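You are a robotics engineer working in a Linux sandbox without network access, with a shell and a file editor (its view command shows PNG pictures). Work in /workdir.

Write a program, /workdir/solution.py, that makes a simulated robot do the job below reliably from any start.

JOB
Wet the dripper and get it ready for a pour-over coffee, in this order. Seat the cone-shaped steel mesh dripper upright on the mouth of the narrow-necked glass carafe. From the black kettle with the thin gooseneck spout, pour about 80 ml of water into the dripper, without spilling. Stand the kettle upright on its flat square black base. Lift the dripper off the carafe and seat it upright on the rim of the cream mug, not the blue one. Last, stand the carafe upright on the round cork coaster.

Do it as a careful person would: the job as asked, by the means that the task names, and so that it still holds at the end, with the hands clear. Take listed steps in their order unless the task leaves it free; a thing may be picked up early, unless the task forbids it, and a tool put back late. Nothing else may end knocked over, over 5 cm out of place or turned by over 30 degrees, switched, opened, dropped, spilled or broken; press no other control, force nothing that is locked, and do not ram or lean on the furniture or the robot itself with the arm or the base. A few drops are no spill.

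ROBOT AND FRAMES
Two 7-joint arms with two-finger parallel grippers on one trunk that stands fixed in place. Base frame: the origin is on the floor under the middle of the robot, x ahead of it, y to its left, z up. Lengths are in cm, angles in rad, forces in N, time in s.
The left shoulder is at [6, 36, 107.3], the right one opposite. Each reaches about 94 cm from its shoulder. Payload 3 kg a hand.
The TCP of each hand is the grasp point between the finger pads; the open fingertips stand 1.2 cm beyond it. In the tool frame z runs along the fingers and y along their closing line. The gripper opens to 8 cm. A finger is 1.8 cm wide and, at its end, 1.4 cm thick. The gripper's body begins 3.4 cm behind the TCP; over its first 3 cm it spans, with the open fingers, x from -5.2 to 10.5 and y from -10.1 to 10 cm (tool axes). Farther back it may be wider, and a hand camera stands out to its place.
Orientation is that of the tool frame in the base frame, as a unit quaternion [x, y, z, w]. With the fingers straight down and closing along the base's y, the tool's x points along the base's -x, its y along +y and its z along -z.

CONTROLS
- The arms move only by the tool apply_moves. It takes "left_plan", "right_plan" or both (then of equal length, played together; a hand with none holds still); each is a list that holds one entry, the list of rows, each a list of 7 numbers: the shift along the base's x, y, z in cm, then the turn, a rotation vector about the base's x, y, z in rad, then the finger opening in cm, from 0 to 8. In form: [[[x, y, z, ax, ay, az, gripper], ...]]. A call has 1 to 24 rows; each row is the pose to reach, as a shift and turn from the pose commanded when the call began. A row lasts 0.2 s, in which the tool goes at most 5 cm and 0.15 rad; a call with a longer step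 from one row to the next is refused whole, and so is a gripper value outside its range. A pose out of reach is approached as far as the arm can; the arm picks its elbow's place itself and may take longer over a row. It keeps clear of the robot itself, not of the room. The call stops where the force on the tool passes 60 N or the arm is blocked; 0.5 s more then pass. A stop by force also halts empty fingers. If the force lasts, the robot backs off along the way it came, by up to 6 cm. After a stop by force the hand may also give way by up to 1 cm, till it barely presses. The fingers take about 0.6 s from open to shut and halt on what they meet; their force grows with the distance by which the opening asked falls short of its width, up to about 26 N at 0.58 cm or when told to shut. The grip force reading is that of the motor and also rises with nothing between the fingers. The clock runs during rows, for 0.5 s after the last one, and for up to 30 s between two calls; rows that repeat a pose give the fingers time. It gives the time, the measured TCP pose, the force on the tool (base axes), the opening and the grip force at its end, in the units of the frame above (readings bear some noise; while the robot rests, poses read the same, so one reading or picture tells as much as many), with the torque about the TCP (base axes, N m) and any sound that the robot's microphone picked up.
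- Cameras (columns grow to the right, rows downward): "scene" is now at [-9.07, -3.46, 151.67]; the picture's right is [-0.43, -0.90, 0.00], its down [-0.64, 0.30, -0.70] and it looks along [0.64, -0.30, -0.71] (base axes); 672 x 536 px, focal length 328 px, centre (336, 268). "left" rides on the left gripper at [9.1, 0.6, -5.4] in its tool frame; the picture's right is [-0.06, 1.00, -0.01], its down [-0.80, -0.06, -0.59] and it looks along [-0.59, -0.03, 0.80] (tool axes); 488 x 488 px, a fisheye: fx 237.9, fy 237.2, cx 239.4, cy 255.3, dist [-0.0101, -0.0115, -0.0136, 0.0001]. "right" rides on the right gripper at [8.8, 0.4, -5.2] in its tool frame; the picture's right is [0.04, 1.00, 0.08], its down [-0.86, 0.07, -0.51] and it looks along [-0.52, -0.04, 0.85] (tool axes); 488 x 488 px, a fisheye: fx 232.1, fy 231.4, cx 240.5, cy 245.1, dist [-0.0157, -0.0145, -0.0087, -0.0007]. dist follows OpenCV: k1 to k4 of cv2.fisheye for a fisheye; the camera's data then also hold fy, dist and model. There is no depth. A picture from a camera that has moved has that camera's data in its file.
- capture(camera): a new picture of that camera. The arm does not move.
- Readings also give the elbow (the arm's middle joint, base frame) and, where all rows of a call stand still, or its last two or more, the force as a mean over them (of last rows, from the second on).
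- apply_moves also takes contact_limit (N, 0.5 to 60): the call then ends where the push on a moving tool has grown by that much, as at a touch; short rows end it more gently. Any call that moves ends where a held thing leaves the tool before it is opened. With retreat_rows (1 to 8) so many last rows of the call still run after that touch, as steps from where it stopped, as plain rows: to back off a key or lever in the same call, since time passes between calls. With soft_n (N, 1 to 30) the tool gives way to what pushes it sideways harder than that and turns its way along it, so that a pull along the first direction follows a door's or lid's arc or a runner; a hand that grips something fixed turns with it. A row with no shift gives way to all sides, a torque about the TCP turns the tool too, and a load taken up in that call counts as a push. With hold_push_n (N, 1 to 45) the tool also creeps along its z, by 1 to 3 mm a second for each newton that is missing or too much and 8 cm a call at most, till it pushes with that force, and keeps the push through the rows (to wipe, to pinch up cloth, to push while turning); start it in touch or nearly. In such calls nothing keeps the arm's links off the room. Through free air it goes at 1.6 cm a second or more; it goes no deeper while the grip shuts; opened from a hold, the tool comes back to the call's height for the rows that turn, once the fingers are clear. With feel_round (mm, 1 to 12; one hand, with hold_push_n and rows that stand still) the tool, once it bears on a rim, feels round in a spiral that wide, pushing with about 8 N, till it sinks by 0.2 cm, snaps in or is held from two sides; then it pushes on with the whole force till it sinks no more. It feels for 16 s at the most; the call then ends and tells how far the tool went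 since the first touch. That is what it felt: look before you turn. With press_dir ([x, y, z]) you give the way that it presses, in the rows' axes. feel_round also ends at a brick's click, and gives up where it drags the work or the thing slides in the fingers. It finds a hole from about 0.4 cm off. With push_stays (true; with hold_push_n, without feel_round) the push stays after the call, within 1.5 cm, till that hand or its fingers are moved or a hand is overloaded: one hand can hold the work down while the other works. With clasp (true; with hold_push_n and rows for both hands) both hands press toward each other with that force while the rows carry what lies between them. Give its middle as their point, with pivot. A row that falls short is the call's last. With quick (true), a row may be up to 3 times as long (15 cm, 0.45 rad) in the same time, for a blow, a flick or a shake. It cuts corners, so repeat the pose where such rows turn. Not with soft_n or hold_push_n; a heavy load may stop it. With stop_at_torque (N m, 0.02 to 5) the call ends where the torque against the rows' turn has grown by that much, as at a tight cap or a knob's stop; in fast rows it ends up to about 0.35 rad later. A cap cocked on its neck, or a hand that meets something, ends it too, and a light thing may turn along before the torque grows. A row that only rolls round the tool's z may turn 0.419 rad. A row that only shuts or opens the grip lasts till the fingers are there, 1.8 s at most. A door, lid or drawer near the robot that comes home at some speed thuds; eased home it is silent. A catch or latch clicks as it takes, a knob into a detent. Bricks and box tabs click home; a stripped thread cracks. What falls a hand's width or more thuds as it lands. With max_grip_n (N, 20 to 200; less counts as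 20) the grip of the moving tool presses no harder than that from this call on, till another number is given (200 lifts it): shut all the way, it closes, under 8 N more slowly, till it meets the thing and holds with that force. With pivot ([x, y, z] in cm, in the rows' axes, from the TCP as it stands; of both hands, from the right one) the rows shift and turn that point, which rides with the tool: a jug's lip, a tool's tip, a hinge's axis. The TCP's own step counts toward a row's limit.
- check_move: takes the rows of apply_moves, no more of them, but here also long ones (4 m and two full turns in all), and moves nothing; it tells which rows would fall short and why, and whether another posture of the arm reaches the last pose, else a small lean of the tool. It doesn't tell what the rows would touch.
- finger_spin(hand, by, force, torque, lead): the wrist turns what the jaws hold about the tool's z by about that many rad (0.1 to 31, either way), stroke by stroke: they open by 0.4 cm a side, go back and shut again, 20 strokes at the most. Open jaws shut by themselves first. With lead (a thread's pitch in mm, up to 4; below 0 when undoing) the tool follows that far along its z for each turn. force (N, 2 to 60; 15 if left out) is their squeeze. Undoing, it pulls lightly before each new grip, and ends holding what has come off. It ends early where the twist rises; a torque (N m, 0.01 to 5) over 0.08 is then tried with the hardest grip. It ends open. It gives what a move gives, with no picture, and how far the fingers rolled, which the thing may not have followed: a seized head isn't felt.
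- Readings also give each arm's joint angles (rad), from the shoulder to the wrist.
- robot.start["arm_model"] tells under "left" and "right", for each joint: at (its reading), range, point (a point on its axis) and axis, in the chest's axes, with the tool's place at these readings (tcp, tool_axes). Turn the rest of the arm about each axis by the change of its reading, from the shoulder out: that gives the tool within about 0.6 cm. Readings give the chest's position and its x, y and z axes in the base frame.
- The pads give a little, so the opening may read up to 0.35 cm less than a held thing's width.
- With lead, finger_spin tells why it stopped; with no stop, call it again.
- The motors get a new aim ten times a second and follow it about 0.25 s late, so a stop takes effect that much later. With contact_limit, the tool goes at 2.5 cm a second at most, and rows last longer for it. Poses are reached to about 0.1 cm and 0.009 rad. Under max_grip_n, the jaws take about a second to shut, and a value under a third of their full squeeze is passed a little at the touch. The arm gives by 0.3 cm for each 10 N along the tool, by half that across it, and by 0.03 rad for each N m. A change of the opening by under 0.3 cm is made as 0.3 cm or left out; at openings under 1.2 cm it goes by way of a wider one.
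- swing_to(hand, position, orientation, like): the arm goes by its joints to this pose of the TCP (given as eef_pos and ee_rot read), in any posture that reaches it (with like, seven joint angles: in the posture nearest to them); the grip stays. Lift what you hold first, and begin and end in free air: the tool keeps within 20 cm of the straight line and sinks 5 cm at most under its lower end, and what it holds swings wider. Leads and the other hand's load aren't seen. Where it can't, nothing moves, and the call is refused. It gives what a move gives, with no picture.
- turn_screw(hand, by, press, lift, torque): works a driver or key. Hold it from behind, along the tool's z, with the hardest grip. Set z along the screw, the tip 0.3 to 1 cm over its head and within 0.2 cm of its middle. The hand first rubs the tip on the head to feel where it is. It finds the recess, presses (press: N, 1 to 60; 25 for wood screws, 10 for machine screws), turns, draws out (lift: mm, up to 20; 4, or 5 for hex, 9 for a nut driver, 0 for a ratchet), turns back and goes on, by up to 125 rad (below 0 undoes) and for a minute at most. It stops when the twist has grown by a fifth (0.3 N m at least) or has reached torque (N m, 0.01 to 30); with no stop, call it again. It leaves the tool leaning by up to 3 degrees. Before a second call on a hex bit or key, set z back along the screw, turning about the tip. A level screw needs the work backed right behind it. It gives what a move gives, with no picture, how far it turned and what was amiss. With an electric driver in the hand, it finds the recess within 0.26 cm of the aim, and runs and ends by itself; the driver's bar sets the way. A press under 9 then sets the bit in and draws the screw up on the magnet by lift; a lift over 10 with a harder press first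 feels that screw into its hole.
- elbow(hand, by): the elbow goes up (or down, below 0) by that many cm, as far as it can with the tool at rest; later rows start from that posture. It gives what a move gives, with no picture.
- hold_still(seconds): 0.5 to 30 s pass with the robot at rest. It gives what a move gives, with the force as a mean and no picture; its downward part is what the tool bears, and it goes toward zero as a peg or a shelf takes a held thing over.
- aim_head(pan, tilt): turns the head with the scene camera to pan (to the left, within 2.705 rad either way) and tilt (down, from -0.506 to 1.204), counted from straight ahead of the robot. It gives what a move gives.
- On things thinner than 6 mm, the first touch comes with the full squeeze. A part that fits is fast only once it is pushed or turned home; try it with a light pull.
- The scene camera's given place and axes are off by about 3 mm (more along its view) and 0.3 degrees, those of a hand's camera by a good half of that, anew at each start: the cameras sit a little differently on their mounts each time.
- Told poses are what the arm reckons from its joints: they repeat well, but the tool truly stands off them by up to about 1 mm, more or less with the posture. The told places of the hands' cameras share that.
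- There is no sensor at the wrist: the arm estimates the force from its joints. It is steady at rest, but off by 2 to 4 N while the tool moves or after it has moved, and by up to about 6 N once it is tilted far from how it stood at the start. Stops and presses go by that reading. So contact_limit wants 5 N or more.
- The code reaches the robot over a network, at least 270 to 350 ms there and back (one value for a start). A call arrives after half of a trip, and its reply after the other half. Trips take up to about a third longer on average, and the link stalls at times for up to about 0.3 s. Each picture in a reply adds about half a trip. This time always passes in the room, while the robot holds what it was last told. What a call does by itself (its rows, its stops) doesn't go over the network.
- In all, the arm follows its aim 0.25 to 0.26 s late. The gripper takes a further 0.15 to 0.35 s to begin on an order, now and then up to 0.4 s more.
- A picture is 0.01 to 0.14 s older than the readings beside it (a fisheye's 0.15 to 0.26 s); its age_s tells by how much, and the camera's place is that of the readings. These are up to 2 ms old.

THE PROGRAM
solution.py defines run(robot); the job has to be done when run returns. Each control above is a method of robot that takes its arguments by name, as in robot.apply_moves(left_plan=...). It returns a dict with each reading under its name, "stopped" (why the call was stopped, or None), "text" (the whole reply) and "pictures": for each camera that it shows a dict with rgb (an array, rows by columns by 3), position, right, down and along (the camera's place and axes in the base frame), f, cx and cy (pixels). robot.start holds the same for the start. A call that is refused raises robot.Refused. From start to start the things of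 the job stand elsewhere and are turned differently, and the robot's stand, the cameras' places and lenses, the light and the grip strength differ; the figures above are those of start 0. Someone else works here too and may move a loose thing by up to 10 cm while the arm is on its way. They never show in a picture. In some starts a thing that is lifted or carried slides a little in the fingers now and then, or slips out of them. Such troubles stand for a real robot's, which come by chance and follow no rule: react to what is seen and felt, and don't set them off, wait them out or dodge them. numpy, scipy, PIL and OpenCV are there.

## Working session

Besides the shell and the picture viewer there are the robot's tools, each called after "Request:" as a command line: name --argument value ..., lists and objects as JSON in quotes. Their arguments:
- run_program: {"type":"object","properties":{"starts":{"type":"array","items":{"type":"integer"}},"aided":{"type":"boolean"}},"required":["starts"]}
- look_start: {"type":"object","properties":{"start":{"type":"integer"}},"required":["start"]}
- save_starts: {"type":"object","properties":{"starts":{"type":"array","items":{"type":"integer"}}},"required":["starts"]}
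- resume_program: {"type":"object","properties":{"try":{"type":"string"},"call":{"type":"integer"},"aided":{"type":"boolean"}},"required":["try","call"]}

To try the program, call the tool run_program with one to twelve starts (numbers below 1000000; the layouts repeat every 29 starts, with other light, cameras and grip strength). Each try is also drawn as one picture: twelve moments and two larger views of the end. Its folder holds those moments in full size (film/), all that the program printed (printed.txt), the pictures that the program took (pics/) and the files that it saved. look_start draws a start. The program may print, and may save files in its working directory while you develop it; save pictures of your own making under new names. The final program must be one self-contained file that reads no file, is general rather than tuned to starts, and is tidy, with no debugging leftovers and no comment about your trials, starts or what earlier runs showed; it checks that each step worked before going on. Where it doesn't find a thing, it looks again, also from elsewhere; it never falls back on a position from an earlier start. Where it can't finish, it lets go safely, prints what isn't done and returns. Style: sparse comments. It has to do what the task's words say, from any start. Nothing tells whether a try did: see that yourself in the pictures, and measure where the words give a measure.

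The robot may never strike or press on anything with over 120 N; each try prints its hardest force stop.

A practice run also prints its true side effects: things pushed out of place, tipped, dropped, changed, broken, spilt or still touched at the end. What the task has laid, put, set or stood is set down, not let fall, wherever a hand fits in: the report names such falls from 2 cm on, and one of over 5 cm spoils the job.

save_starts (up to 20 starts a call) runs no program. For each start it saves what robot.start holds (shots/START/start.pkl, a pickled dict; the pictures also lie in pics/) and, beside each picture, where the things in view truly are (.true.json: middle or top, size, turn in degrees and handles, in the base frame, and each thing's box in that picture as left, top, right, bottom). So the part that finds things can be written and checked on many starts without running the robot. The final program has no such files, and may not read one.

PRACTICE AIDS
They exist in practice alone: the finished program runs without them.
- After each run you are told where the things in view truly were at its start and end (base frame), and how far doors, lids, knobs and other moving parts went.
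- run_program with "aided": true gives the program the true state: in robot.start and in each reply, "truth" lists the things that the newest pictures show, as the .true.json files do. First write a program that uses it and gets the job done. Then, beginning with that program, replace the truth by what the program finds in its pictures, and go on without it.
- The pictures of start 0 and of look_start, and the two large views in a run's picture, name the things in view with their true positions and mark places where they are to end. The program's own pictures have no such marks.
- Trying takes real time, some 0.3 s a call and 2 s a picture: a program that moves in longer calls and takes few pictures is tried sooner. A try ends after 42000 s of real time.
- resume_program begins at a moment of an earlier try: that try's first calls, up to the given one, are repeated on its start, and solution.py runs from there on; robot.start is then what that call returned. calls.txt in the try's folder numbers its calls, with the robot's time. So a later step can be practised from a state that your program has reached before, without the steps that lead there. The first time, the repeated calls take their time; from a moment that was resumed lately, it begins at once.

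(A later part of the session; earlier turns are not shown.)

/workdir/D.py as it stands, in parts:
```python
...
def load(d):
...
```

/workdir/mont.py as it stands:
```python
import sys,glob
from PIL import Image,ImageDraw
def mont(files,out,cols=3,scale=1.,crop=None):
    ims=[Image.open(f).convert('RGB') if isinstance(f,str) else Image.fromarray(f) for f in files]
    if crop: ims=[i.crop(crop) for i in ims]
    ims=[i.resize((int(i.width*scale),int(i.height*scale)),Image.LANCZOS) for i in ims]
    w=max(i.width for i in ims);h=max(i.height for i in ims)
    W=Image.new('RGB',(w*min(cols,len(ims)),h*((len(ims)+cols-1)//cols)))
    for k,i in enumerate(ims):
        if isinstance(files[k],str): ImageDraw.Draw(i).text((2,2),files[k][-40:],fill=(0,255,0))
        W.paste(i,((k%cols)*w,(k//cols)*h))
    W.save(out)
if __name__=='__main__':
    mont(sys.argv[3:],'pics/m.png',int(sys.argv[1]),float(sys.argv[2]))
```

```bash
cd /workdir && cat p1_vision.py
```

```text
"""Wets a pour-over dripper: dripper onto carafe, pour, kettle onto base, dripper onto mug, carafe onto coaster."""
from collections import namedtuple
from copy import copy
from itertools import product

import cv2
import numpy as np
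from scipy import ndimage
from scipy.optimize import least_squares
from scipy.spatial.transform import Rotation as Rot
from scipy.special import ndtr
from scipy.stats import trim_mean

rad = np.radians
UP = np.array([0.0, 0.0, 1.0])

# The outline by which a thing is known: rough radius and height (cm), its kind of edge, the share that must show.
Shape = namedtuple("Shape", "radius height edge share")
SHAPES = {
    "dripper": Shape(5.675, 7.25, "line", 0.48),
    "carafe": Shape(3.32, 17.45, "glass", 0.5),
    "mug": Shape(3.875, 9.7, "band", 0.6),
    "coaster": Shape(5.135, 0.5, "step", 0.75),
    "kettle": Shape(5.13, 14.7, "line", 0.4),
    "base": Shape(8.2, 2.6, "step", 0.7),
}
# Kinds of edge: least width in pixels, width in cm, and the colour in which a line stands out.
GREY = np.full(3, 1 / 3)
EDGES = {"step": (2, 0, None), "line": (3, 0.45, GREY), "band": (4, 0.8, GREY), "dark": (4, 1.3, -GREY),
         "glass": (3, 0.4, np.array([-0.8, 0.2, 1.4]))}
BASE_HALF, BASE_HEIGHT = SHAPES["base"][:2]
WALL_SLOPE = rad(26)
WATER_RADIUS, WATER_OPACITY = 3.83, 0.4
# Profiles as (distance from the axis, height over the foot); they are scaled to the ring that is found.
SPOUT = ndimage.zoom([(10.4, 5.2), (11.0, 7.7), (11.4, 10.0), (12.0, 11.8), (12.9, 13.3), (13.8, 14.0), (14.7, 14.1)],
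                     (7, 1), order=1)
SPOUT_TIP = np.array([16.1, 0.0, 13.85])
HANDLES = {
    "dripper": np.array([(6.2, 5.9), (7.0, 5.8), (7.7, 5.7), (8.3, 5.3), (8.7, 4.5), (8.7, 3.3)]),
    "mug": np.array([(4.7, 8.3), (5.4, 8.3), (6.1, 8.2), (6.8, 7.9), (7.3, 7.2), (7.5, 6.0)]),
    "kettle": np.linspace((-6.0, 13.45), (-11.8, 13.3), 12),
}
# Upright cylinders that enclose a thing: distance from its axis, radius, bottom, top.
BULK = {
    "dripper": [(0, 5.6, 0, 7.4), (7.8, 1.4, 1, 6.2)],
    "carafe": [(0, 4.2, 0, 11.5), (0, 3.4, 11.5, 17.6)],
    "mug": [(0, 4.0, 0, 9.8), (5.4, 1.0, 1, 8.8), (7.2, 0.9, 1, 8.8)],
    "kettle": [(0, 7.7, 0, 18.1), (-10.5, 3.2, 4, 14.6), (12.5, 3.8, 2, 14.6)],
}
SLIDE_SLACK = {"dripper": [0.3, 0.1, 0.3, 0.03, 0.1, 0.05], "kettle": [0.3, 0.05, 0.2, 0.005, 0.1, 0.005]}
DRIPPER_SAG = [0, -0.03, -0.05, rad(-2.7), 0, 0]
YAWS = rad(np.arange(0, 360, 2))
WORK_AREA = (18.0, 102.0, -92.0, 36.0)


# ---------------------------------------------------------------- geometry

def unit(v):
    return v / (np.linalg.norm(v, axis=-1, keepdims=True) + 1e-12)


def heading(angle):
    return np.stack([np.cos(angle), np.sin(angle), np.zeros_like(angle, float)], -1)


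def bearing(v):
    return np.arctan2(v[1], v[0])


def wrap(angle):
    return (angle + np.pi) % (2 * np.pi) - np.pi


def turns(n):
    return np.arange(n) * 2 * np.pi / n


def apart(a, b):
    return np.linalg.norm((np.asarray(a) - b)[..., :2], axis=-1)


def at_height(p, z):
    return np.array([p[0], p[1], z], float)


def around(p, reach):
    return p[0] - reach, p[0] + reach, p[1] - reach, p[1] + reach


def level_grid(area, z, step):
    x, y = np.meshgrid(np.arange(area[0], area[1], step), np.arange(area[2], area[3], step), indexing="ij")
    return np.stack([x, y, np.full_like(x, z)], -1).astype(np.float32)


def circle(centre, radius, lean=None, n=72):
    out, along = heading(turns(n)), heading(turns(n) + np.pi / 2)
    if lean is not None:
        out, along = lean.apply(out), lean.apply(along)
    return centre + radius * out, along


# ---------------------------------------------------------------- pictures

class View:
    """A hand camera's picture, with the hand itself masked out."""

    def __init__(self, picture, tcp, rot, opening, mount=np.zeros(6)):
        self.cam = picture
        self.tcp, self.rot = tcp, rot
        self.eye = np.asarray(picture["position"], np.float32)
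        self.axes = np.array([picture["right"], picture["down"], picture["along"]], np.float32)
        self.rgb = blur(np.asarray(picture["rgb"], np.float32), 0.6)
        self.clear = self._clear_pixels(opening)
        self.rgb *= np.clip(96 / self.rgb[self.clear > 0].mean(), 0.95, 3)
        self.remount(mount)

    def remount(self, mount):
        """Corrects the camera's pose by a shift and a turn in its own axes."""
        self.eye = (self.eye + mount[:3] @ self.axes).astype(np.float32)
        self.axes = Rot.from_rotvec(mount[3:] @ self.axes).apply(self.axes).astype(np.float32)

    def hide(self, points):
        hull = cv2.convexHull(np.round(self.project(points)).astype(np.int32))
        cv2.fillConvexPoly(self.clear, hull, 0)

    def _distortion(self, theta):
        t, k = np.minimum(theta, 1.25) ** 2, [float(c) for c in self.cam["dist"]]
        return 1 + t * (k[0] + t * (k[1] + t * (k[2] + t * k[3])))

    def _clear_pixels(self, opening):
        v, u = np.indices(self.rgb.shape[:2], np.float32)
        x, y = (u - self.cam["cx"]) / self.cam["f"], (v - self.cam["cy"]) / self.cam["fy"]
        r = theta = np.hypot(x, y) + 1e-6
        for _ in range(5):
            theta = r / self._distortion(theta)
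        rays = np.stack([x / r * np.sin(theta), y / r * np.sin(theta), np.cos(theta)], -1)
        rays = rays @ self.axes @ self.rot.as_matrix() + 1e-9
        eye = self.rot.inv().apply(self.eye - self.tcp)
        boxes = [((-3, -10.5, -10), (2.4, 10.5, -3.2))]
        for side in (-1, 1):
            inner = side * (opening / 2 - 0.2)
            boxes.append(((-1.2, inner, -1), (1.2, inner + side * 1.9, 1.5)))
            boxes.append(((-1.3, inner + side * 0.7, -3.5), (1.3, inner + side * 3, -0.8)))
        clear = r * self.cam["f"] < 0.47 * self.rgb.shape[0]
        for a, b in boxes:
            ta, tb = (a - eye) / rays, (b - eye) / rays
            clear &= np.maximum(np.minimum(ta, tb).max(-1), 0) > np.maximum(ta, tb).min(-1)
        return clear.astype(np.float32)

    def project(self, points):
        q = (points - self.eye) @ self.axes.T
        r = np.hypot(q[..., 0], q[..., 1]) + 1e-6
        theta = np.arctan2(r, q[..., 2])
        s = theta * self._distortion(theta) / r
        return np.stack([self.cam["cx"] + self.cam["f"] * s * q[..., 0],
                         self.cam["cy"] + self.cam["fy"] * s * q[..., 1]], -1) - 0.5

    def pixels(self, uv):
        """Colours at these pixels, and which of them show the room."""
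        lead = uv.shape[:-1]
        grid = np.ascontiguousarray(uv.reshape(lead[0], -1, 2), np.float32)
        return (cv2.remap(self.rgb, grid, None, cv2.INTER_LINEAR).reshape(*lead, 3),
                cv2.remap(self.clear, grid, None, cv2.INTER_NEAREST).reshape(lead) > 0)

    def look(self, points):
        return self.pixels(self.project(points))


def colours(views, points):
    found = [rgb[seen] for rgb, seen in (view.look(points) for view in views)]
    found = np.concatenate(found)
    return found if len(found) else np.full((1, 3), np.nan)


def saturation(rgb):
    return np.ptp(rgb, axis=-1) / (rgb.max(-1) + 15)


def blur(image, sigma):
    return cv2.GaussianBlur(image, (0, 0), sigma)


def table_height(views, low=55.0, high=95.0):
    """The level at which the pictures agree best."""
    def agreement(z, step):
        grid = level_grid((25, 80, -70, 25), z, step)
        total = squares = 0
        for view in views:
            rgb, seen = view.look(grid)
            grey = rgb.mean(-1)
            detail = blur(grey, 0.7) - blur(grey, 3)
            detail = seen * detail / np.sqrt(blur(detail ** 2, 4) + 1)
            total, squares = total + detail, squares + detail ** 2
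        return (total ** 2 - squares).sum() / squares.sum()

    z = max(np.arange(low, high, 1.0), key=lambda z: agreement(z, 0.6))
    # Flat things that lie on the table raise the best match a little.
    return max(np.arange(z - 1.4, z + 1.1, 0.2), key=lambda z: agreement(z, 0.3)) - 0.3


def edge_field(views, grid):
    """Edge directions (as doubled angles) of the pictures laid onto a level grid, and their cover."""
    field = np.zeros((3, *grid.shape[:2]), np.float32)
    for view in views:
        rgb, seen = view.look(grid)
        root = np.sqrt(rgb + 10)
        gx, gy = cv2.Sobel(root, -1, 0, 1), cv2.Sobel(root, -1, 1, 0)
        xx, yy, xy = (blur(np.einsum("ijk,ijk->ij", a, b), 0.7) for a, b in ((gx, gx), (gy, gy), (gx, gy)))
        steep = (view.eye[2] - grid[..., 2]) / np.linalg.norm(grid - view.eye, axis=-1)
        weight = seen * np.clip((steep - 0.45) / 0.4, 0, 1)
        gain = weight / (xx + yy + 3.0)
        field += [(xx - yy) * gain, 2 * xy * gain, weight]
    return field


def outline_match(field, points, normals, step):
    half = int(np.abs(points[:, :2]).max() / step) + 3
    cell = points[:, :2] / step + half
    low, part = np.floor(cell).astype(int), cell % 1
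    kernels = np.zeros((3, 2 * half + 1, 2 * half + 1), np.float32)
    for kernel, value in zip(kernels, (np.cos(2 * normals), np.sin(2 * normals), 1.0)):
        for i, j in np.ndindex(2, 2):
            share = np.abs((1 - i - part[:, 0]) * (1 - j - part[:, 1])) / len(points)
            np.add.at(kernel, (low[:, 0] + i, low[:, 1] + j), share * value)
    a, b, cover = (cv2.filter2D(f, -1, k, borderType=cv2.BORDER_CONSTANT) for f, k in zip(field, kernels))
    return (a + b) / (np.maximum(cover, 0.7) + 0.15)


def outline_search(views, area, heights, outlines, count, step=0.25):
    """The best places for level outlines, given as {label: (points, normal angles)}."""
    peaks = []
    for z in heights:
        grid = level_grid(area, z, step)
        field = edge_field(views, grid)
        for label, (points, normals) in outlines.items():
            score = outline_match(field, points, normals, step)
            top = (score >= cv2.dilate(score, np.ones((9, 9)))) & (score > 0.25)
            peaks += [(s, p.astype(float), label) for s, p in zip(score[top], grid[top])]
    best = []
    for peak in sorted(peaks, key=lambda peak: -peak[0]):
        if len(best) < count and all(apart(peak[1], other[1]) > 1.5 for other in best):
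            best.append(peak)
    return best


def trace(view, points, tangents, edge, reach):
    """Finds the edge across each point of a curve: its pixel, the curve's normal, its contrast, whether seen."""
    uv = view.project(points)
    along = view.project(points + 0.05 * tangents) - uv
    along = unit(along)
    across = along[:, ::-1] * [1, -1]
    per_cm = view.cam["f"] / np.linalg.norm(points - view.eye, axis=1).mean()
    least, width, tone = EDGES[edge]
    gap = max(least, round(width * per_cm))
    offsets = np.arange(-int(2 * reach) - gap - 1, int(2 * reach) + gap + 2) / 2
    line = uv[:, None] + offsets[:, None] * across[:, None]
    strips = [view.pixels(line + k * along[:, None]) for k in (-1.2, 0, 1.2)]
    root = np.sqrt(sum(rgb for rgb, _ in strips) / 3 + 10)
    if edge == "step":
        response = np.linalg.norm(root[:, 2 * gap:] - root[:, :-2 * gap], axis=-1)
    else:
        grey = root @ tone
        a, b = grey[:, 2 * gap:], grey[:, :-2 * gap]
        response = 2 * grey[:, gap:-gap] - a - b - 0.7 * np.abs(a - b)
    offsets = offsets[gap:-gap]
    k = 1 + (response * np.exp(-0.5 * (offsets / reach) ** 2))[:, 1:-1].argmax(1)
    before, peak, after = (response[np.arange(len(k)), k + d] for d in (-1, 0, 1))
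    shift = np.clip((after - before) / np.maximum(2 * (2 * peak - before - after), 1e-6), -1, 1) / 2
    return uv + (offsets[k] + shift)[:, None] * across, across, peak, strips[1][1].all(1)


def fit_curves(views, curves, start, slack, reaches=(4, 2.5, 1.5), faintest=0.25):
    """Fits curves(params, view) -> [(points, tangents, edge)] to the pictures; gives params and the share that fits."""
    start = params = np.array(start, float)
    for reach in reaches:
        found = [[trace(view, *curve, reach) for curve in curves(params, view)] for view in views]
        pixel, across, contrast, seen = (np.concatenate([f[k] for fs in found for f in fs]) for k in range(4))
        weight = seen * np.clip(contrast / 0.8, 0, 1)

        def misses(q):
            uv = np.concatenate([view.project(curve[0]) for view in views for curve in curves(q, view)])
            return ((uv - pixel) * across).sum(1)

        def residuals(change):
            miss, soft = weight * misses(params + change), 0.3 * reach
            return np.r_[np.sign(miss) * soft * np.sqrt(np.log1p((miss / soft) ** 2)), (params + change - start) / slack]

        params = params + least_squares(residuals, np.zeros_like(params), max_nfev=25).x
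    good = seen & (contrast > faintest) & (np.abs(misses(params)) < 0.7 * reaches[-1])
    return params, good.sum() / max(seen.sum(), 0.5 * len(seen))


# ---------------------------------------------------------------- finding things

class Thing:
    """Where a thing's ring (or top) is, its size, and the way its handle (the kettle's spout) points."""

    def __init__(self, name, top, radius, quality):
        self.name, self.top, self.radius, self.quality = name, np.array(top, float), radius, quality
        self.height, self.yaw = SHAPES[name].height, 0.0

    @property
    def foot(self):
        return self.top - self.height * UP

    @property
    def scale(self):
        shape = SHAPES[self.name]
        return np.array([self.radius / shape.radius, self.height / shape.height])

    def points(self, profile, yaw=None):
        out, up = (np.atleast_2d(profile) * self.scale).T
        return self.foot + out[:, None] * heading(self.yaw if yaw is None else yaw) + up[:, None] * UP


def clearance(points, things):
    """The least distance between these points and the things."""
    least = 10.0
    for thing in things:
        for out, radius, bottom, top in BULK.get(thing.name, []):
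            low, high = thing.points([(out, bottom), (out, top)])
            above = np.maximum(points[..., 2] - high[2], low[2] - points[..., 2])
            least = min(least, np.maximum(apart(points, low) - radius * thing.scale[0], above).min())
    return least


def facing(views, point, count=4):
    """The views that look down on a point most steeply."""
    def steepness(view):
        return -unit(point - view.eye)[2] * view.look(circle(point, 4.0, n=12)[0])[1].mean()
    ranked = sorted(views, key=steepness, reverse=True)[:count]
    return ranked[:2] + [view for view in ranked[2:] if steepness(view) > 0.65]


def fit_ring(views, name, top, radius, known_size=False):
    slack = [3, 3, 0.002, 0.05] if known_size else [3, 3, 3, 1]
    zoom = max(1.0, 22 / max(np.linalg.norm(view.eye - top) for view in views))
    q, quality = fit_curves(views, lambda q, _: [(*circle(q[:3], q[3]), SHAPES[name].edge)], [*top, radius], slack,
                            zoom * np.array([4, 2.5, 1.5]))
    return Thing(name, q[:3], q[3], quality)


def disc_support(views, centre, radius):
    return fit_curves(views, lambda q, _: [(*circle(q[:3], q[3]), "step")], [*centre, radius],
                      [0.05, 0.05, 0.1, 0.1], (2.5, 1.5))[1]


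def ramp(value, bad, good):
    return float(np.clip(np.nan_to_num((value - bad) / (good - bad)), 0, 1))


def likeness(views, thing, floors):
    """How much a ring looks like the thing that it is taken for, from 0 to 1."""
    shape, top, radius = SHAPES[thing.name], thing.top, thing.radius
    size = radius / shape.radius
    misfit = min(abs(top[2] - floor - size * shape.height) for floor in floors) / (0.6 + 0.05 * shape.height)
    score = thing.quality * ramp(abs(size - 0.97), 0.17, 0.1) * ramp(misfit, 2.5, 1)
    inside = colours(views, np.concatenate([circle(top, k * radius)[0] for k in (0.5, 0.65, 0.8)]))
    fill, rim = np.median(inside, 0), np.median(colours(views, circle(top, radius)[0]), 0)
    if thing.name == "dripper":
        return score * ramp(saturation(fill), 0.4, 0.22) * ramp(fill.mean(), 30, 55) * ramp(rim.mean(), 75, 115) \
            * ramp(rim.mean() / fill.mean(), 0.8, 1.15)
    if thing.name == "mug":
        return score * ramp(rim.mean(), 130, 175) * ramp(rim[0] / rim[2], 0.85, 0.97) \
            * ramp(rim.mean() / fill.mean(), 0.95, 1.15) * ramp(saturation(fill), 0.5, 0.32)
    if thing.name == "coaster":
        return score * ramp(fill[0] / fill[2], 1.05, 1.25) * ramp(fill[1] / fill[0], 0.6, 0.72) \
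            * ramp(inside.mean(1).std() / fill.mean(), 0.3, 0.14)
    if thing.name == "carafe":
        bottom = disc_support(views, top - 16.6 * size * UP, 3.9 * size)
        return score ** 0.7 * ramp(bottom, 0.3, 0.7) * ramp(saturation(fill), 0.1, 0.3) * ramp(fill.mean(), 35, 65)
    knob = disc_support(views, top + 2.8 * size * UP, 2.0 * size)
    return score ** 0.7 * ramp(knob, 0.3, 0.7) * ramp(fill.mean(), 170, 120) * ramp(saturation(fill), 0.5, 0.32)


def standing_out(views, thing, profile, aside, contrast):
    """For each of the YAWS, how a handle turned that way would stand out from what lies to both sides of it."""
    points = np.array([thing.points(profile, yaw) for yaw in YAWS])
    side = aside * heading(YAWS + np.pi / 2)[:, None]
    total = count = 0
    for view in views:
        (mid, seen), (a, _), (b, _) = (view.look(points + k * side) for k in (0, -1, 1))
        mid, a, b = (np.log(rgb + 20) for rgb in (mid, a, b))
        total = total + (seen * np.clip(np.minimum(contrast(mid, a), contrast(mid, b)) - 0.05, 0, 0.3)).mean(1)
        count = count + seen.mean(1)
    return ndimage.gaussian_filter1d(total / (count + 0.5), 1.0, mode="wrap")


def handle_yaw(views, thing, before=None):
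    """The direction of a thing's handle; for the kettle, that of the spout opposite."""
    def darker(mid, beside):
        return beside.max(-1) - mid.max(-1)

    def spout(q, _):
        points = thing.points(SPOUT[14:], q[0])
        return [(points, unit(np.gradient(points, axis=0)), "dark")]

    if thing.name == "dripper":
        score = standing_out(views, thing, HANDLES["dripper"], 1.2, darker)
    elif thing.name == "mug":
        score = standing_out(views, thing, HANDLES["mug"], 1.2, lambda mid, beside: mid.min(-1) - beside.min(-1))
    else:
        score = standing_out(views, thing, HANDLES["kettle"], 1.7, lambda mid, beside: np.abs(mid - beside).max(-1))
        score *= standing_out(views, thing, SPOUT[5:], 1.2, darker)
    if before is not None:
        score[np.abs(wrap(YAWS - before.yaw)) < rad(25)] *= 2
    yaw = YAWS[score.argmax()]
    return wrap(fit_curves(views, spout, [yaw], [0.1])[0][0] if thing.name == "kettle" else yaw)


def square(half, yaw, n=40):
    normals = np.repeat(yaw + turns(4), n)
    along = heading(normals + np.pi / 2)
    return half * (heading(normals) + np.tile(np.linspace(-0.85, 0.85, n), 4)[:, None] * along), normals


def fit_base(views, top, half, yaw, known_size=False):
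    def outline(q, view):
        points, normals = square(q[3], q[4], 18)
        wall_shows = heading(normals - q[4] + yaw) @ (view.eye - top) > half
        points = q[:3] + points - np.where(wall_shows, 0.85, 0.1)[:, None] * BASE_HEIGHT * UP
        return [(points, heading(normals + np.pi / 2), "step")]

    q, quality = fit_curves(views, outline, [*top, half, yaw], [3, 3, 0.002, 0.01 if known_size else 1, 1])
    base = Thing("base", q[:3], q[3], quality)
    base.yaw = q[4]
    return base


def find_base(views, area, table):
    outlines = {(half, yaw): square(half, yaw) for half in BASE_HALF * np.arange(0.88, 1.1, 0.04)
                for yaw in rad(np.arange(0, 90, 4.5))}
    found = []
    for _, top, (half, yaw) in outline_search(views, area, [table + 0.8 * BASE_HEIGHT], outlines, 8, 0.4):
        near = facing(views, top)
        base = fit_base(near, at_height(top, table + BASE_HEIGHT * half / BASE_HALF), half, yaw)
        fill = colours(near, np.concatenate([base.top + square(k * base.radius, base.yaw)[0] for k in (0.4, 0.6, 0.8)]))
        beside = colours(near, at_height(base.top, table) + square(1.3 * base.radius, base.yaw)[0])
        dark = np.mean(fill.max(-1) < 0.7 * np.median(beside.max(-1)))
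        plug = disc_support(near, base.top + 0.3 * UP, 0.2 * base.radius)
        base.quality *= ramp(dark, 0.4, 0.8) * ramp(plug, 0.25, 0.6)
        found.append(base)
    return found


def find(views, name, area, floors, like=None):
    """The best match for a thing that stands on one of these levels, or None; like gives its size."""
    shape = SHAPES[name]
    if name == "base":
        found = find_base(views, area, floors[0])
    else:
        radii = [like.radius] if like else shape.radius * np.arange(0.86, 1.1, 0.03)
        sizes = np.linspace(0.87, 1.07, 2 + int(shape.height / 3)) if shape.height > 3 else np.ones(1)
        heights = np.add.outer(floors, [like.height] if like else sizes * shape.height).ravel()
        outlines = {r: (r * heading(turns(180)), turns(180)) for r in radii}
        found = []
        for _, top, radius in outline_search(views, area, heights, outlines, 30 if name == "carafe" else 10):
            near = facing(views, top)
            thing = fit_ring(near, name, top, radius, known_size=bool(like))
            thing.quality = likeness(near, thing, floors)
            found.append(thing)
    best = max(found, key=lambda thing: thing.quality, default=None)
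    if best is None or best.quality < shape.share:
        return None
    best.height = like.height if like else best.top[2] - floors[0]
    if name in HANDLES:
        best.yaw = handle_yaw(facing(views, best.top, 6), best, like)
    return best


def confirm(views, thing):
    """The thing with its place refined, or None if it is no longer about there."""
    if thing.name == "base":
        seen = fit_base(views, thing.top, thing.radius, thing.yaw, known_size=True)
    else:
        seen = fit_ring(views, thing.name, thing.top, thing.radius, known_size=True)
        seen.yaw = thing.yaw
    seen.height = thing.height
    return seen if seen.quality > SHAPES[thing.name].share and apart(seen.top, thing.top) < 1.0 else None


def calibrate(views, things):
    """Refines the rings together with the way the camera sits on its bracket."""
    def curves(q, view):
        back = Rot.from_rotvec(-q[3:6] @ view.axes)
        rings = [circle(ring[:3], ring[3], n=48) for ring in q[6:].reshape(-1, 4)]
        return [(view.eye + back.apply(points - view.eye - q[:3] @ view.axes), along, SHAPES[thing.name].edge)
                for thing, (points, along) in zip(things, rings) if -unit(thing.top - view.eye)[2] > 0.55]

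    start = np.concatenate([np.zeros(6)] + [[*thing.top, thing.radius] for thing in things])
    views = [view for view in views if curves(start, view)]
    q, _ = fit_curves(views, curves, start, [0.05] * 3 + [0.001] * 3 + [1.0] * (len(start) - 6), (4, 2.5, 1.5, 1.5))
    for thing, ring in zip(things, q[6:].reshape(-1, 4)):
        thing.top, thing.radius = ring[:3], ring[3]
    return q[:6]


# ---------------------------------------------------------------- things in the hand

def near_arc(eye, radius, z, half):
    angles = bearing(eye) + np.linspace(-half, half, 24)
    return radius * heading(angles) + z * UP, heading(angles + np.pi / 2), "step"


def flanks(eye, low, high):
    """The two outlines of a cone between two (radius, height) pairs."""
    slope = (high[0] - low[0]) / (high[1] - low[1])
    half = np.arccos(np.clip((low[0] + slope * (eye[2] - low[1])) / np.hypot(*eye[:2]), -1, 1))
    ends = [[r * heading(bearing(eye) + side) + z * UP for r, z in (low, high)] for side in (-half, half)]
    return [(np.linspace(a, b, 14), np.tile(unit(b - a), (14, 1)), "step") for a, b in ends]


def outlines_of(name, eye):
    """The curves by which a thing shows from this place, in its own unscaled frame."""
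    radius, height = SHAPES[name][:2]
    if name == "dripper":
        return [(*circle(height * UP, radius, n=48), "line"), near_arc(eye, 5.1, 0.1, 1.7),
                *flanks(eye, (2.75, 2.0), (4.95, 6.2))]
    if name == "carafe":
        return [near_arc(eye, 3.9, 0.3, 1.5), *flanks(eye, (4.15, 2.0), (4.1, 7.0))]
    if name == "mug":
        return [near_arc(eye, 3.7, 0.1, 1.4), *flanks(eye, (3.9, 1.0), (4.0, 5.0))]
    spout = np.insert(SPOUT, 1, 0, axis=1)
    return [(spout, unit(np.gradient(spout, axis=0)), "dark"), near_arc(eye, 7.5, 0.1, 1.1),
            *flanks(eye, (7.5, 1.5), (5.45, 13.0))]


def stands_as_noted(view, thing):
    """Whether a picture from the side shows a thing at its noted place."""
    scale = thing.scale[[0, 0, 1]]
    outlines = [curve for curve in outlines_of(thing.name, (view.eye - thing.foot) / scale) if curve[2] == "step"]
    shift, share = fit_curves([view], lambda q, _: [(thing.foot + q + p * scale, *rest) for p, *rest in outlines],
                              np.zeros(3), 0.2, (6, 4, 2.5), faintest=0.7)
    return share > 0.58 and np.linalg.norm(shift) < 1.2


class Hold:
    """How a thing sits in a hand. Its frame has the origin at its foot and x toward its handle or spout."""

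    def __init__(self, arm, thing, pivot=np.zeros(3)):
        self.arm, self.thing, self.pivot = arm, thing, pivot
        self.foot = arm.to_tool(thing.foot)
        self.turn = arm.rot.inv() * Rot.from_rotvec(thing.yaw * UP)
        self.scale = thing.scale[[0, 0, 1]]

    @property
    def rot(self):
        return self.arm.rot * self.turn

    def in_tool(self, points):
        return self.foot + self.turn.apply(points * self.scale)

    def in_base(self, points):
        return self.arm.to_base(self.in_tool(points))

    def hand_for(self, place, rot, point=np.zeros(3)):
        """The hand's pose that brings a point of the thing to this place, with the thing turned so."""
        hand = rot * self.turn.inv()
        return place - hand.apply(self.in_tool(point)), hand

    def _slid(self, slide):
        turn = Rot.from_rotvec(slide[3:])
        return self.pivot + slide[:3] + turn.apply(self.foot - self.pivot), turn * self.turn

    def slide(self, slide):
        self.foot, self.turn = self._slid(np.asarray(slide, float))

    def shift_of(self, point, slide):
        foot, turn = self._slid(slide)
        return np.linalg.norm(foot + turn.apply(point * self.scale) - self.in_tool(point))

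    def measure(self, view, pitches, reaches):
        """How the thing has slid, sought from these turns about the closing line, and the share that fits."""
        def curves(slide, _):
            foot, turn = self._slid(slide)
            return [(self.arm.to_base(foot + turn.apply(points * self.scale)), (self.arm.rot * turn).apply(along), edge)
                    for points, along, edge in outlines]

        eye = self.turn.inv().apply(self.arm.to_tool(view.eye) - self.foot) / self.scale
        outlines = outlines_of(self.thing.name, eye)
        fits = [fit_curves([view], curves, [0, 0, 0, 0, pitch, 0], SLIDE_SLACK[self.thing.name], reaches)
                for pitch in pitches]
        return max(fits, key=lambda fit: fit[1])

    def hide_in(self, view):
        for out, radius, bottom, top in BULK[self.thing.name]:
            rings = [circle(np.array([out, 0, z]), radius, n=24)[0] for z in (bottom, top)]
            view.hide(self.in_base(np.concatenate(rings)))
        return view


# ---------------------------------------------------------------- water

class Gauge:
    """Tells the water that has come into the carafe from the rise of the far edge of its surface."""

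    def __init__(self, views, carafe, poured):
        radius = WATER_RADIUS * carafe.scale[1]
        self.area, self.poured = np.pi * radius ** 2, poured
        self.heights = np.arange(-0.4, 7.0, 0.04)
        arc = radius * heading(bearing(carafe.top - views[0].eye) + np.linspace(-0.85, 0.85, 31))
        self.points = carafe.foot + arc + self.heights[:, None, None] * UP
        self.beside = np.concatenate([circle(carafe.foot, k * radius)[0] for k in (1.7, 2.1, 2.5)])
        self.light = views[0].look(self.beside)[0]
        self.before = np.mean([self._strip(view) for view in views], 0)

        profile = trim_mean(self.before, 0.2, axis=1)
        blue = profile @ [-1.0, 0.3, 0.7]
        drop = -ndimage.gaussian_filter1d(blue, 2, order=1)
        edge = self.heights[np.argmax(drop * np.exp(-0.5 * (self.heights - 1.6 - poured / self.area) ** 2))]
        near = np.abs(self.heights - edge) < 0.9
        self.start, self.softness = least_squares(
            lambda q: (q[2] * ndtr((q[0] - self.heights) / q[1]) + q[3] - blue)[near], [edge, 0.2, 20, blue.mean()],
            bounds=([edge - 0.4, 0.08, 0, -300], [edge + 0.4, 0.4, 300, 300])).x[:2]
        tint, dry = np.polyfit(self._below(0)[near], profile[near], 1)
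        self.contrast = np.linalg.norm(tint)
        first_dry = np.searchsorted(self.heights[:-1], self.start + 2 * self.softness)
        behind = self.before[np.maximum(np.arange(len(self.heights)), first_dry)]
        self.tint = tint - WATER_OPACITY * (behind - dry)

    def _strip(self, view):
        return view.look(self.points)[0] * np.median((self.light + 5) / (view.look(self.beside)[0] + 5), 0)

    def _below(self, rise):
        return ndtr((self.start + rise - self.heights) / self.softness)

    def read(self, view):
        """The water poured so far, in ml."""
        strength = (self.tint ** 2).sum((1, 2))
        wet = ((self._strip(view) - self.before) * self.tint).sum((1, 2)) / strength
        weight = np.sqrt(np.minimum(strength / strength[0], 1))

        def misfit(q):
            return np.r_[weight * (q[1] * (self._below(q[0]) - self._below(0)) - wet), 1.5 * (q[1] - 1)]

        rise = min(np.arange(0, 4.5, 0.1), key=lambda h: np.sum(misfit([h, 1]) ** 2))
        return self.poured + self.area * least_squares(misfit, [rise, 1]).x[0]
```

```bash
cd /workdir && ls runs/016_start122 runs/016_start122/film; cat runs/016_start122/log.txt | cut -c1-200; cat runs/016_start122/printed.txt; cat D.py t21.py
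```

```text
runs/016_start122:
calls.pkl
calls.txt
film
film.png
log.pkl
log.txt
pics
printed.txt
solution.py

runs/016_start122/film:
00_0s.png
01_22s.png
02_64s.png
03_84s.png
04_106s.png
05_138s.png
06_172s.png
07_213s.png
08_269s.png
09_317s.png
10_393s.png
11_474s.png
#27 54s survey 75.18 dri [ 0.12 -0.19  0.03] q0.90 [0.97 0.96] car [-0.13 -0.11 -0.08] q0.71 [0.97 0.96] mug [-0.21 -0.23  0.13] q0.80 [0.96 0.97] coa [-0.17 -0.22  0.11] q0.91 [0.97 1.  ] ket [-0.14 
#31 66s locate dripper [ 0.11 -0.21  0.03] q1.00 yaw 2
#31 66s SEAT dripper carafe inf true [-10.74  28.81]
#31 66s sides [120. 180.   2.  62.]
#34 72s still dripper [ 0.35 -0.03  0.03] q0.65
#38 79s held dripper [ 0.04 -0.16 -0.17] [0.5 0.7 1.1] 0.88 shift 0.33 err [ 0.17  0.   -0.09] fit [ 0.09 -0.19  0.17] 2
#38 79s sides [120. 180.   2.  62.]
#43 89s sight carafe [-0.14  0.01 -0.08] q0.89
#44 89s held dripper [-0.06 -0.08  0.03] [-0.4  1.9 -1.2] 0.76 shift 0.17 err [ 0.19  0.31 -0.21] fit [ 0.25  0.29 -0.3 ] 1
#48 96s held dripper [-0.15 -0.16  0.19] [-0.5  1.7 -1.5] 0.85 shift 0.22 err [ 0.17  0.34 -0.17] fit [ 0.36  0.44 -0.37] 2
#57 112s locate dripper [ 0.02  0.08 -0.26] q0.68 yaw 62
#57 112s SEAT dripper carafe 0.29 true [-0.19 -0.36]
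#61 117s locate dripper [ 0.02  0.06 -0.26] q0.72 yaw 62
#61 117s SEAT dripper carafe 0.31 true [-0.19 -0.36]
#69 130s locate kettle [-0.19 -0.13 -0.  ] q0.94 yaw 37
#72 135s still kettle [-0.2  -0.08 -0.  ] q0.56
#87 168s held kettle [-1.09 -0.05  0.15] [0.4 4.8 0.4] 0.84 shift 1.97 err [-0.1  -0.05  0.49] fit [0.1  0.52 0.06] 3
#170 236s water 33.40 -0 -0 -0 -0 0 -0 -0 0 0 0 -0 0 0 -0 -0 0 -1 0 0 0 1 12 14 14 14 16 15 22 20 25 27 25 34 34 36 40 40 46 45 46 48 47 52 57 59 64 68 69 71 76 76 81 82 83
#176 246s POURED 78.72 [79. 79. 79.] gauge 1.61 0.27 44.52
#193 286s locate kettle [-0.25 -0.25 -0.01] q0.63 yaw -4
#193 286s SEAT kettle base 0.41 true [-0.26  0.19]
#198 292s locate dripper [ 0.09 -0.14 -0.26] q0.58 yaw 62
#198 292s SEAT dripper mug inf true [  0.51 -15.86]
#198 292s sides [180. 180.  62.  62.]
#201 298s UNCONFIRMED dripper [ 0.09 -0.14 -0.26] q0.58 [-0.03  0.29 -0.26] q0.24
#201 298s TROUBLE still_there the dripper is no longer where it was
#209 311s locate dripper [ 0.05  0.04 -0.26] q0.79 yaw 62
#209 311s SEAT dripper mug inf true [  0.51 -15.86]
#209 311s sides [180. 180.  62.  62.]
#212 317s still dripper [ 0.39  0.58 -0.26] q0.81
#216 324s held dripper [ 0.02 -0.15 -0.41] [ 1.2  2.  -0.5] 0.76 shift 0.61 err [ 0.24  0.44 -0.51] fit [ 0.27  0.27 -0.01] 3
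#216 324s sides [180. 180.  62.  62.]
#221 333s sight mug [-0.13 -0.09  0.13] q1.00
#222 333s held dripper [ 0.02 -0.01  0.51] [-1.6 -5.  -1.2] 0.69 shift 0.86 err [ 0.3   0.07 -0.02] fit [ 0.38  0.54 -0.49] 3
#226 342s held dripper [-0.05 -0.16 -0.14] [-0.7  1.3 -1.7] 0.74 shift 0.16 err [ 0.37  0.59 -0.47] fit [ 0.39  0.65 -0.41] 1
#235 358s locate dripper [ 0.05 -0.07 -0.05] q0.99 yaw 62
#235 358s SEAT dripper mug 0.54 true [-0.22 -0.54]
#235 358s sides [180. 180.  62.  62.]
#238 365s still dripper [ 0.18  0.31 -0.05] q0.82
#242 372s held dripper [ 0.02 -0.22  0.19] [-0.8 -0.5 -1.8] 0.75 shift 0.25 err [ 0.11  0.27 -0.22] fit [ 0.3   0.41 -0.39] 3
#242 372s sides [180. 180.  62.  62.]
#247 380s sight mug [-0.04 -0.1   0.13] q1.00
#248 380s held dripper [-0.13 -0.25  0.06] [-1.9  1.8 -0.1] 0.72 shift 0.14 err [ 0.16  0.26 -0.19] fit [ 0.35  0.24 -0.34] 1
#252 388s held dripper [-0.03 -0.29  0.01] [-1.7  1.3 -1.4] 0.74 shift 0.14 err [ 0.12  0.31 -0.25] fit [ 0.29  0.32 -0.33] 1
#261 407s locate dripper [-0.01 -0.05 -0.05] q0.99 yaw 64
#261 407s SEAT dripper mug 0.41 true [ 0.01 -0.46]
#265 413s locate carafe [-0.13 -0.11 -0.08] q0.69 yaw 0
#265 413s SEAT carafe coaster inf true [11.1 -8.2]
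#269 417s locate coaster [-0.24 -0.24  0.11] q1.00 yaw 0
#272 423s still carafe [ 0.    0.   -0.08] q0.81
#280 436s sight coaster [-0.12 -0.08  0.11] q0.97
#281 441s stop: stopped in row 19 (right hand): the force on the tool changed by as much as was asked; the [-0.8, -1.1, -2.0]
#288 452s locate carafe [-0.13 -0.1  -0.08] q0.81 yaw -10
#288 452s SEAT carafe coaster 0.38 true [-0.2 -0.3]
#292 458s locate kettle [-0.17 -0.27 -0.01] q0.69 yaw -4
#292 458s SEAT kettle base 0.34 true [-0.26  0.19]
#296 464s locate dripper [ 0.   -0.07 -0.05] q0.99 yaw 64
#296 464s SEAT dripper mug 0.43 true [ 0.01 -0.46]
#300 469s locate carafe [-0.14 -0.12 -0.08] q0.85 yaw -10
#300 469s SEAT carafe coaster 0.40 true [-0.2 -0.3]
Poured about 79 ml.
Trying to seat the dripper on the cream mug: the dripper is no longer where it was.
Done.
import pickle,glob,time,sys
exec(open('p1_vision.py').read()); exec(open('p2_arm.py').read())
import os
if os.path.exists('p3_job.py'): exec(open('p3_job.py').read())
else: run=None
exec(open('dev.py').read())
from mont import mont
def load(d):
    L=pickle.load(open(d+'/log.pkl','rb'))
    if 'T' not in L[0]:
        T={t['name']+('_top' if 'top' in t else ''):t for p in L for t in p.get('truth') or []}
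        for p in L:
            p.update(T=T,n=0)
            if 'right_eef_pos' not in p['read']:
                R=Rot.from_matrix(np.array([p['right'],p['down'],p['along']]).T@np.array([[0,1,0],[-.84,0,-.54],[-.54,0,.84]]))
                p['read']=dict(right_eef_pos=p['position']-R.apply([8.9,.4,-5.3]),right_ee_rot=R.as_quat(),right_gripper_width=8)
    for p in L:
        if p['rgb'].ndim<3: p['rgb']=cv2.imdecode(p['rgb'],1)
    return L
def mk(p,mount=np.zeros(6)):
    c=p['cam']; r=p['read']; return View(p,np.array(r[c+'_eef_pos']),Rot.from_quat(r[c+'_ee_rot']),r[c+'_gripper_width'],mount)
def draw(v,curves,k=2,mask=True):
    im=np.asarray(v.cam['rgb'])*((0.5+0.5*v.clear[...,None]) if mask else 1); im=cv2.resize(im.astype(np.uint8),None,fx=k,fy=k,interpolation=cv2.INTER_CUBIC)
    for c in curves:
        for u in v.project(np.asarray(c).reshape(-1,3)): cv2.circle(im,tuple(np.round((u+.5)*k-.5).astype(int).tolist()),1,(0,255,0),-1)
    return im
class A(Arm):
    def __init__(s,p): s.side='right'; s.read(p['read'])
def thing(T,n):
    s=T['gooseneck kettle']['size'][0]/30.7; t=Thing(n,true_top(T,n),SHAPES[n].radius*s,1); t.height*=s
    t.yaw=rad(T['mesh coffee dripper']['yaw'] if n=='dripper' else T['cream mug rim_top']['yaw']-70 if n=='mug' else T['gooseneck kettle']['yaw']+180); return t
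MOUNT={'1':np.r_[-.13,-.21,-.02,rad([-.16,-.01,.15])],'2':np.r_[.1,0,.09,rad([-.1,-.06,-.3])],'4':np.r_[-.02,-.06,-.31,rad([-.02,-.06,-.15])]}
import pickle,numpy as np,glob,sys
np.set_printoptions(precision=2,suppress=True,linewidth=200)
C=pickle.load(open(sys.argv[1]+'/calls.pkl','rb'))
for n,r in C:
    if int(sys.argv[2])<=n<=int(sys.argv[3]): print(n,r['right_eef_pos'],r['right_wrist_force'],r['right_torque'],r['right_gripper_width'],np.array(r['right_joint angles']))
```

```bash
cd /workdir && cat > t25.py <<'E'
import pickle,sys,numpy as np
for d in sys.argv[1:]:
    L=pickle.load(open(d+'/log.pkl','rb')); last=None
    print(d)
    for p in L:
        s=[(k,{a:b for a,b in v.items() if a not in('box','name')}) for k,v in p['now'].items() if 'dial' in k or 'base' in k or 'switch' in k or 'gooseneck' in k]
        for k,v in s:
            if last is None: last={}
            if last.get(k)!=v and not (p['tag'] in('run_water','pour','settled_water') and 'goose' in k): print(p['n'],p['tag'],k,v); last[k]=v
E
python t25.py runs/016_start122 runs/016_start124; python t21.py runs/016_start122 66 84;  python t21.py runs/016_start122 176 192
```

```text
runs/016_start122
5 survey gooseneck kettle {'centre': [59.9, -61.7, 82.3], 'size': [29.8, 14.9, 14.3], 'yaw': -143.0, 'tilt': 0, 'foot_top_z': [75.1, 89.5], 'handles': [[49.3, -69.6, 83.6]]}
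5 survey kettle base_top {'top': [82.5, -64.4, 77.7], 'size': [2.0, 2.0], 'yaw': -92.0}
19 survey temperature dial {'centre': [73.9, -66.9, 78.3], 'handles': [[73.9, -66.9, 78.4]], 'moves': 'turns', 'axis': [0.0, 0.0, -1.0], 'pivot': [73.9, -66.9, 77.7], 'now': 180.0, 'shut_open': [0.0, 240.0]}
65 pour kettle switch {'centre': [83.5, -53.6, 77.1], 'handles': [[83.7, -53.1, 77.5]], 'moves': 'turns', 'axis': [-0.87, 0.49, 0.0], 'pivot': [81.5, -57.0, 77.1], 'now': 0.0, 'shut_open': [0.0, 14.0]}
65 pour kettle base {'centre': [82.5, -64.4, 76.8], 'size': [16.2, 16.0, 3.3], 'yaw': -119.0, 'tilt': 0, 'foot_top_z': [75.1, 78.4]}
85 post_watcher gooseneck kettle {'centre': [59.9, -61.9, 96.3], 'size': [29.8, 14.9, 14.3], 'yaw': -144.0, 'tilt': 3, 'foot_top_z': [88.4, 104.3], 'handles': [[49.2, -69.6, 98.4]]}
191 locate kettle gooseneck kettle {'centre': [83.6, -64.3, 84.8], 'size': [29.8, 14.9, 14.3], 'yaw': 176.0, 'tilt': 0, 'foot_top_z': [77.6, 92.0], 'handles': [[70.4, -63.5, 86.1]]}
191 locate kettle temperature dial {'centre': [73.9, -66.9, 78.3], 'handles': [[73.9, -66.9, 78.4]], 'moves': 'turns', 'axis': [0.0, 0.0, -1.0], 'pivot': [73.9, -66.9, 77.7], 'now': 192.3, 'shut_open': [0.0, 240.0]}
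runs/016_start124
5 survey gooseneck kettle {'centre': [53.9, -63.6, 80.0], 'size': [29.3, 14.7, 14.1], 'yaw': -145.0, 'tilt': 0, 'foot_top_z': [73.0, 87.0], 'handles': [[43.2, -71.0, 81.3]]}
5 survey kettle base_top {'top': [74.9, -67.5, 75.4], 'size': [2.0, 2.0], 'yaw': -93.0}
19 survey temperature dial {'centre': [66.3, -69.8, 76.1], 'handles': [[66.3, -69.8, 76.2]], 'moves': 'turns', 'axis': [0.0, 0.0, -1.0], 'pivot': [66.3, -69.8, 75.5], 'now': 180.0, 'shut_open': [0.0, 240.0]}
19 survey kettle switch {'centre': [76.0, -56.8, 74.9], 'handles': [[76.2, -56.4, 75.3]], 'moves': 'turns', 'axis': [-0.86, 0.51, 0.0], 'pivot': [74.0, -60.1, 74.9], 'now': 0.0, 'shut_open': [0.0, 14.0]}
19 survey kettle base {'centre': [74.9, -67.5, 74.6], 'size': [15.9, 15.7, 3.2], 'yaw': -121.0, 'tilt': 0, 'foot_top_z': [73.0, 76.2]}
85 post_watcher gooseneck kettle {'centre': [53.7, -63.7, 94.1], 'size': [29.3, 14.7, 14.1], 'yaw': -146.0, 'tilt': 2, 'foot_top_z': [86.4, 101.7], 'handles': [[43.0, -71.0, 95.9]]}
179 locate kettle gooseneck kettle {'centre': [75.9, -67.5, 82.5], 'size': [29.3, 14.7, 14.1], 'yaw': 171.0, 'tilt': 0, 'foot_top_z': [75.4, 89.5], 'handles': [[63.0, -65.5, 83.8]]}
179 locate kettle kettle base_top {'top': [74.8, -67.5, 75.4], 'size': [2.0, 2.0], 'yaw': -93.0}
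179 locate kettle temperature dial {'centre': [66.3, -69.8, 76.1], 'handles': [[66.3, -69.8, 76.2]], 'moves': 'turns', 'axis': [0.0, 0.0, -1.0], 'pivot': [66.3, -69.8, 75.5], 'now': 180.3, 'shut_open': [0.0, 240.0]}
179 locate kettle kettle base {'centre': [74.8, -67.5, 74.6], 'size': [15.9, 15.7, 3.2], 'yaw': -121.0, 'tilt': 0, 'foot_top_z': [73.0, 76.2]}
66 [60.72, -68.79, 108.2] [-0.1, 0.4, 0.6] [0.06, -0.01, 0.08] 2.99 [-0.99  0.3   0.52  1.68 -0.15  1.2  -0.44]
68 [60.7, -56.85, 108.14] [-0.7, -1.4, -1.2] [0.16, -0.18, 0.07] 2.99 [-0.91  0.12  0.57  1.91 -0.07  1.13 -0.31]
70 [51.32, -67.99, 108.16] [-0.8, -0.3, 0.2] [-0.05, -0.18, -0.03] 4.99 [-1.07 -0.02  0.4   2.08  0.24  1.04 -1.43]
71 [51.29, -68.05, 98.41] [-0.7, -0.8, -0.2] [0.05, -0.15, -0.02] 4.99 [-1.04  0.11  0.39  2.2   0.23  0.8  -1.46]
73 [51.59, -67.9, 91.44] [-0.2, -0.4, 0.1] [0.06, -0.07, 0.0] 4.99 [-1.11  0.25  0.46  2.24  0.14  0.62 -1.41]
74 [52.41, -67.22, 86.49] [-0.4, -1.2, 2.1] [0.05, -0.02, 0.14] 4.99 [-1.06  0.37  0.44  2.23  0.1   0.52 -1.39]
75 [52.41, -67.23, 86.51] [-0.4, -1.2, 2.1] [0.04, -0.01, 0.14] 0.0 [-1.06  0.37  0.44  2.23  0.1   0.52 -1.39]
76 [52.57, -67.09, 88.52] [-0.1, -0.8, -12.9] [-0.53, 0.57, 0.0] 0.0 [-1.26  0.36  0.62  2.25  0.4   0.52 -1.67]
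77 [52.54, -67.11, 88.91] [-0.6, -0.4, -13.5] [-0.46, 0.44, 0.0] 0.0 [-1.27  0.35  0.62  2.26  0.41  0.53 -1.68]
78 [52.61, -67.11, 88.71] [-1.5, -0.6, -12.6] [-0.44, 0.44, 0.01] 0.0 [-1.27  0.35  0.62  2.25  0.41  0.52 -1.68]
79 [52.58, -67.12, 89.05] [-1.1, -1.2, -13.7] [-0.35, 0.45, 0.03] 0.0 [-1.27  0.35  0.62  2.25  0.41  0.53 -1.68]
80 [52.61, -67.07, 88.9] [-1.2, -0.4, -11.9] [-0.48, 0.61, 0.05] 0.0 [-1.27  0.35  0.62  2.26  0.41  0.53 -1.68]
81 [52.6, -67.15, 101.03] [-1.0, -1.1, -12.9] [-0.41, 0.38, -0.05] 0.0 [-1.33  0.09  0.65  2.19  0.49  0.84 -1.64]
82 [52.62, -67.14, 101.0] [-1.0, -1.2, -13.0] [-0.4, 0.38, -0.04] 0.0 [-1.33  0.09  0.65  2.19  0.49  0.83 -1.64]
83 [52.62, -67.13, 101.01] [-0.9, -1.3, -13.0] [-0.47, 0.62, 0.07] 0.0 [-1.33  0.09  0.65  2.19  0.49  0.83 -1.64]
84 [52.6, -67.11, 101.02] [-1.3, -1.2, -12.6] [-0.51, 0.57, 0.02] 0.0 [-1.33  0.09  0.65  2.19  0.49  0.83 -1.64]
177 [51.18, -61.84, 108.83] [0.0, -0.8, -11.1] [-0.48, -0.07, 0.19] 0.0 [-1.33 -0.03  0.74  2.04  0.24  1.27 -2.19]
178 [50.59, -69.1, 102.52] [-1.3, -2.1, -12.2] [-0.69, -0.14, -0.03] 0.0 [-1.36  0.3   0.65  1.85  0.22  1.35 -2.28]
179 [50.59, -69.07, 102.55] [-1.3, -1.3, -11.9] [-0.79, -0.16, -0.06] 0.0 [-1.36  0.3   0.65  1.85  0.22  1.36 -2.27]
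180 [50.59, -69.12, 102.55] [-0.5, -0.5, -12.1] [-0.7, -0.03, -0.04] 0.0 [-1.36  0.31  0.65  1.85  0.22  1.36 -2.28]
181 [49.39, -63.04, 100.86] [-1.4, -1.4, -11.6] [0.01, 0.75, 0.1] 0.0 [-1.37 -0.19  0.79  2.49  0.94  0.56 -1.42]
182 [50.19, -61.73, 100.69] [-1.7, -1.0, -11.6] [0.09, 0.74, 0.14] 0.0 [-1.36 -0.21  0.85  2.53  0.95  0.45 -1.21]
183 [73.97, -63.77, 96.6] [-1.3, 0.7, -11.5] [-0.04, 0.58, -0.06] 0.0 [-0.83  0.55  0.47  1.82 -0.15  0.34 -0.27]
184 [73.98, -63.83, 91.73] [-1.5, -0.7, -10.8] [0.11, 0.67, 0.05] 0.0 [-0.79  0.64  0.42  1.82 -0.17  0.27 -0.27]
185 [73.94, -63.79, 89.61] [-1.0, -1.4, -9.9] [0.3, 0.8, 0.07] 0.0 [-0.78  0.67  0.4   1.82 -0.18  0.21 -0.27]
186 [73.7, -63.72, 88.71] [-1.5, -1.2, 2.2] [0.05, -0.22, 0.12] 0.0 [-0.68  0.71  0.33  1.61 -0.24  0.66 -0.17]
187 [73.59, -63.7, 88.58] [-1.0, -0.3, -0.3] [-0.05, -0.16, 0.1] 4.95 [-0.68  0.71  0.33  1.62 -0.24  0.66 -0.17]
188 [72.39, -63.6, 94.47] [-0.8, 0.0, -0.6] [0.0, -0.15, 0.06] 4.95 [-0.71  0.59  0.36  1.66 -0.19  0.73 -0.2 ]
189 [72.36, -63.59, 108.18] [0.1, -0.8, -0.5] [0.0, -0.09, 0.0] 4.95 [-0.72  0.45  0.38  1.52 -0.12  1.01 -0.23]
190 [73.4, -65.76, 108.26] [-1.3, -0.3, -0.6] [0.03, -0.16, 0.0] 4.95 [-0.63  0.67  0.35  1.09 -0.21  1.41 -0.32]
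192 [76.61, -56.53, 108.08] [-0.6, -1.5, 0.6] [0.12, -0.1, 0.21] 4.95 [-0.51  0.67  0.35  1.11 -0.22  1.4  -0.18]
```

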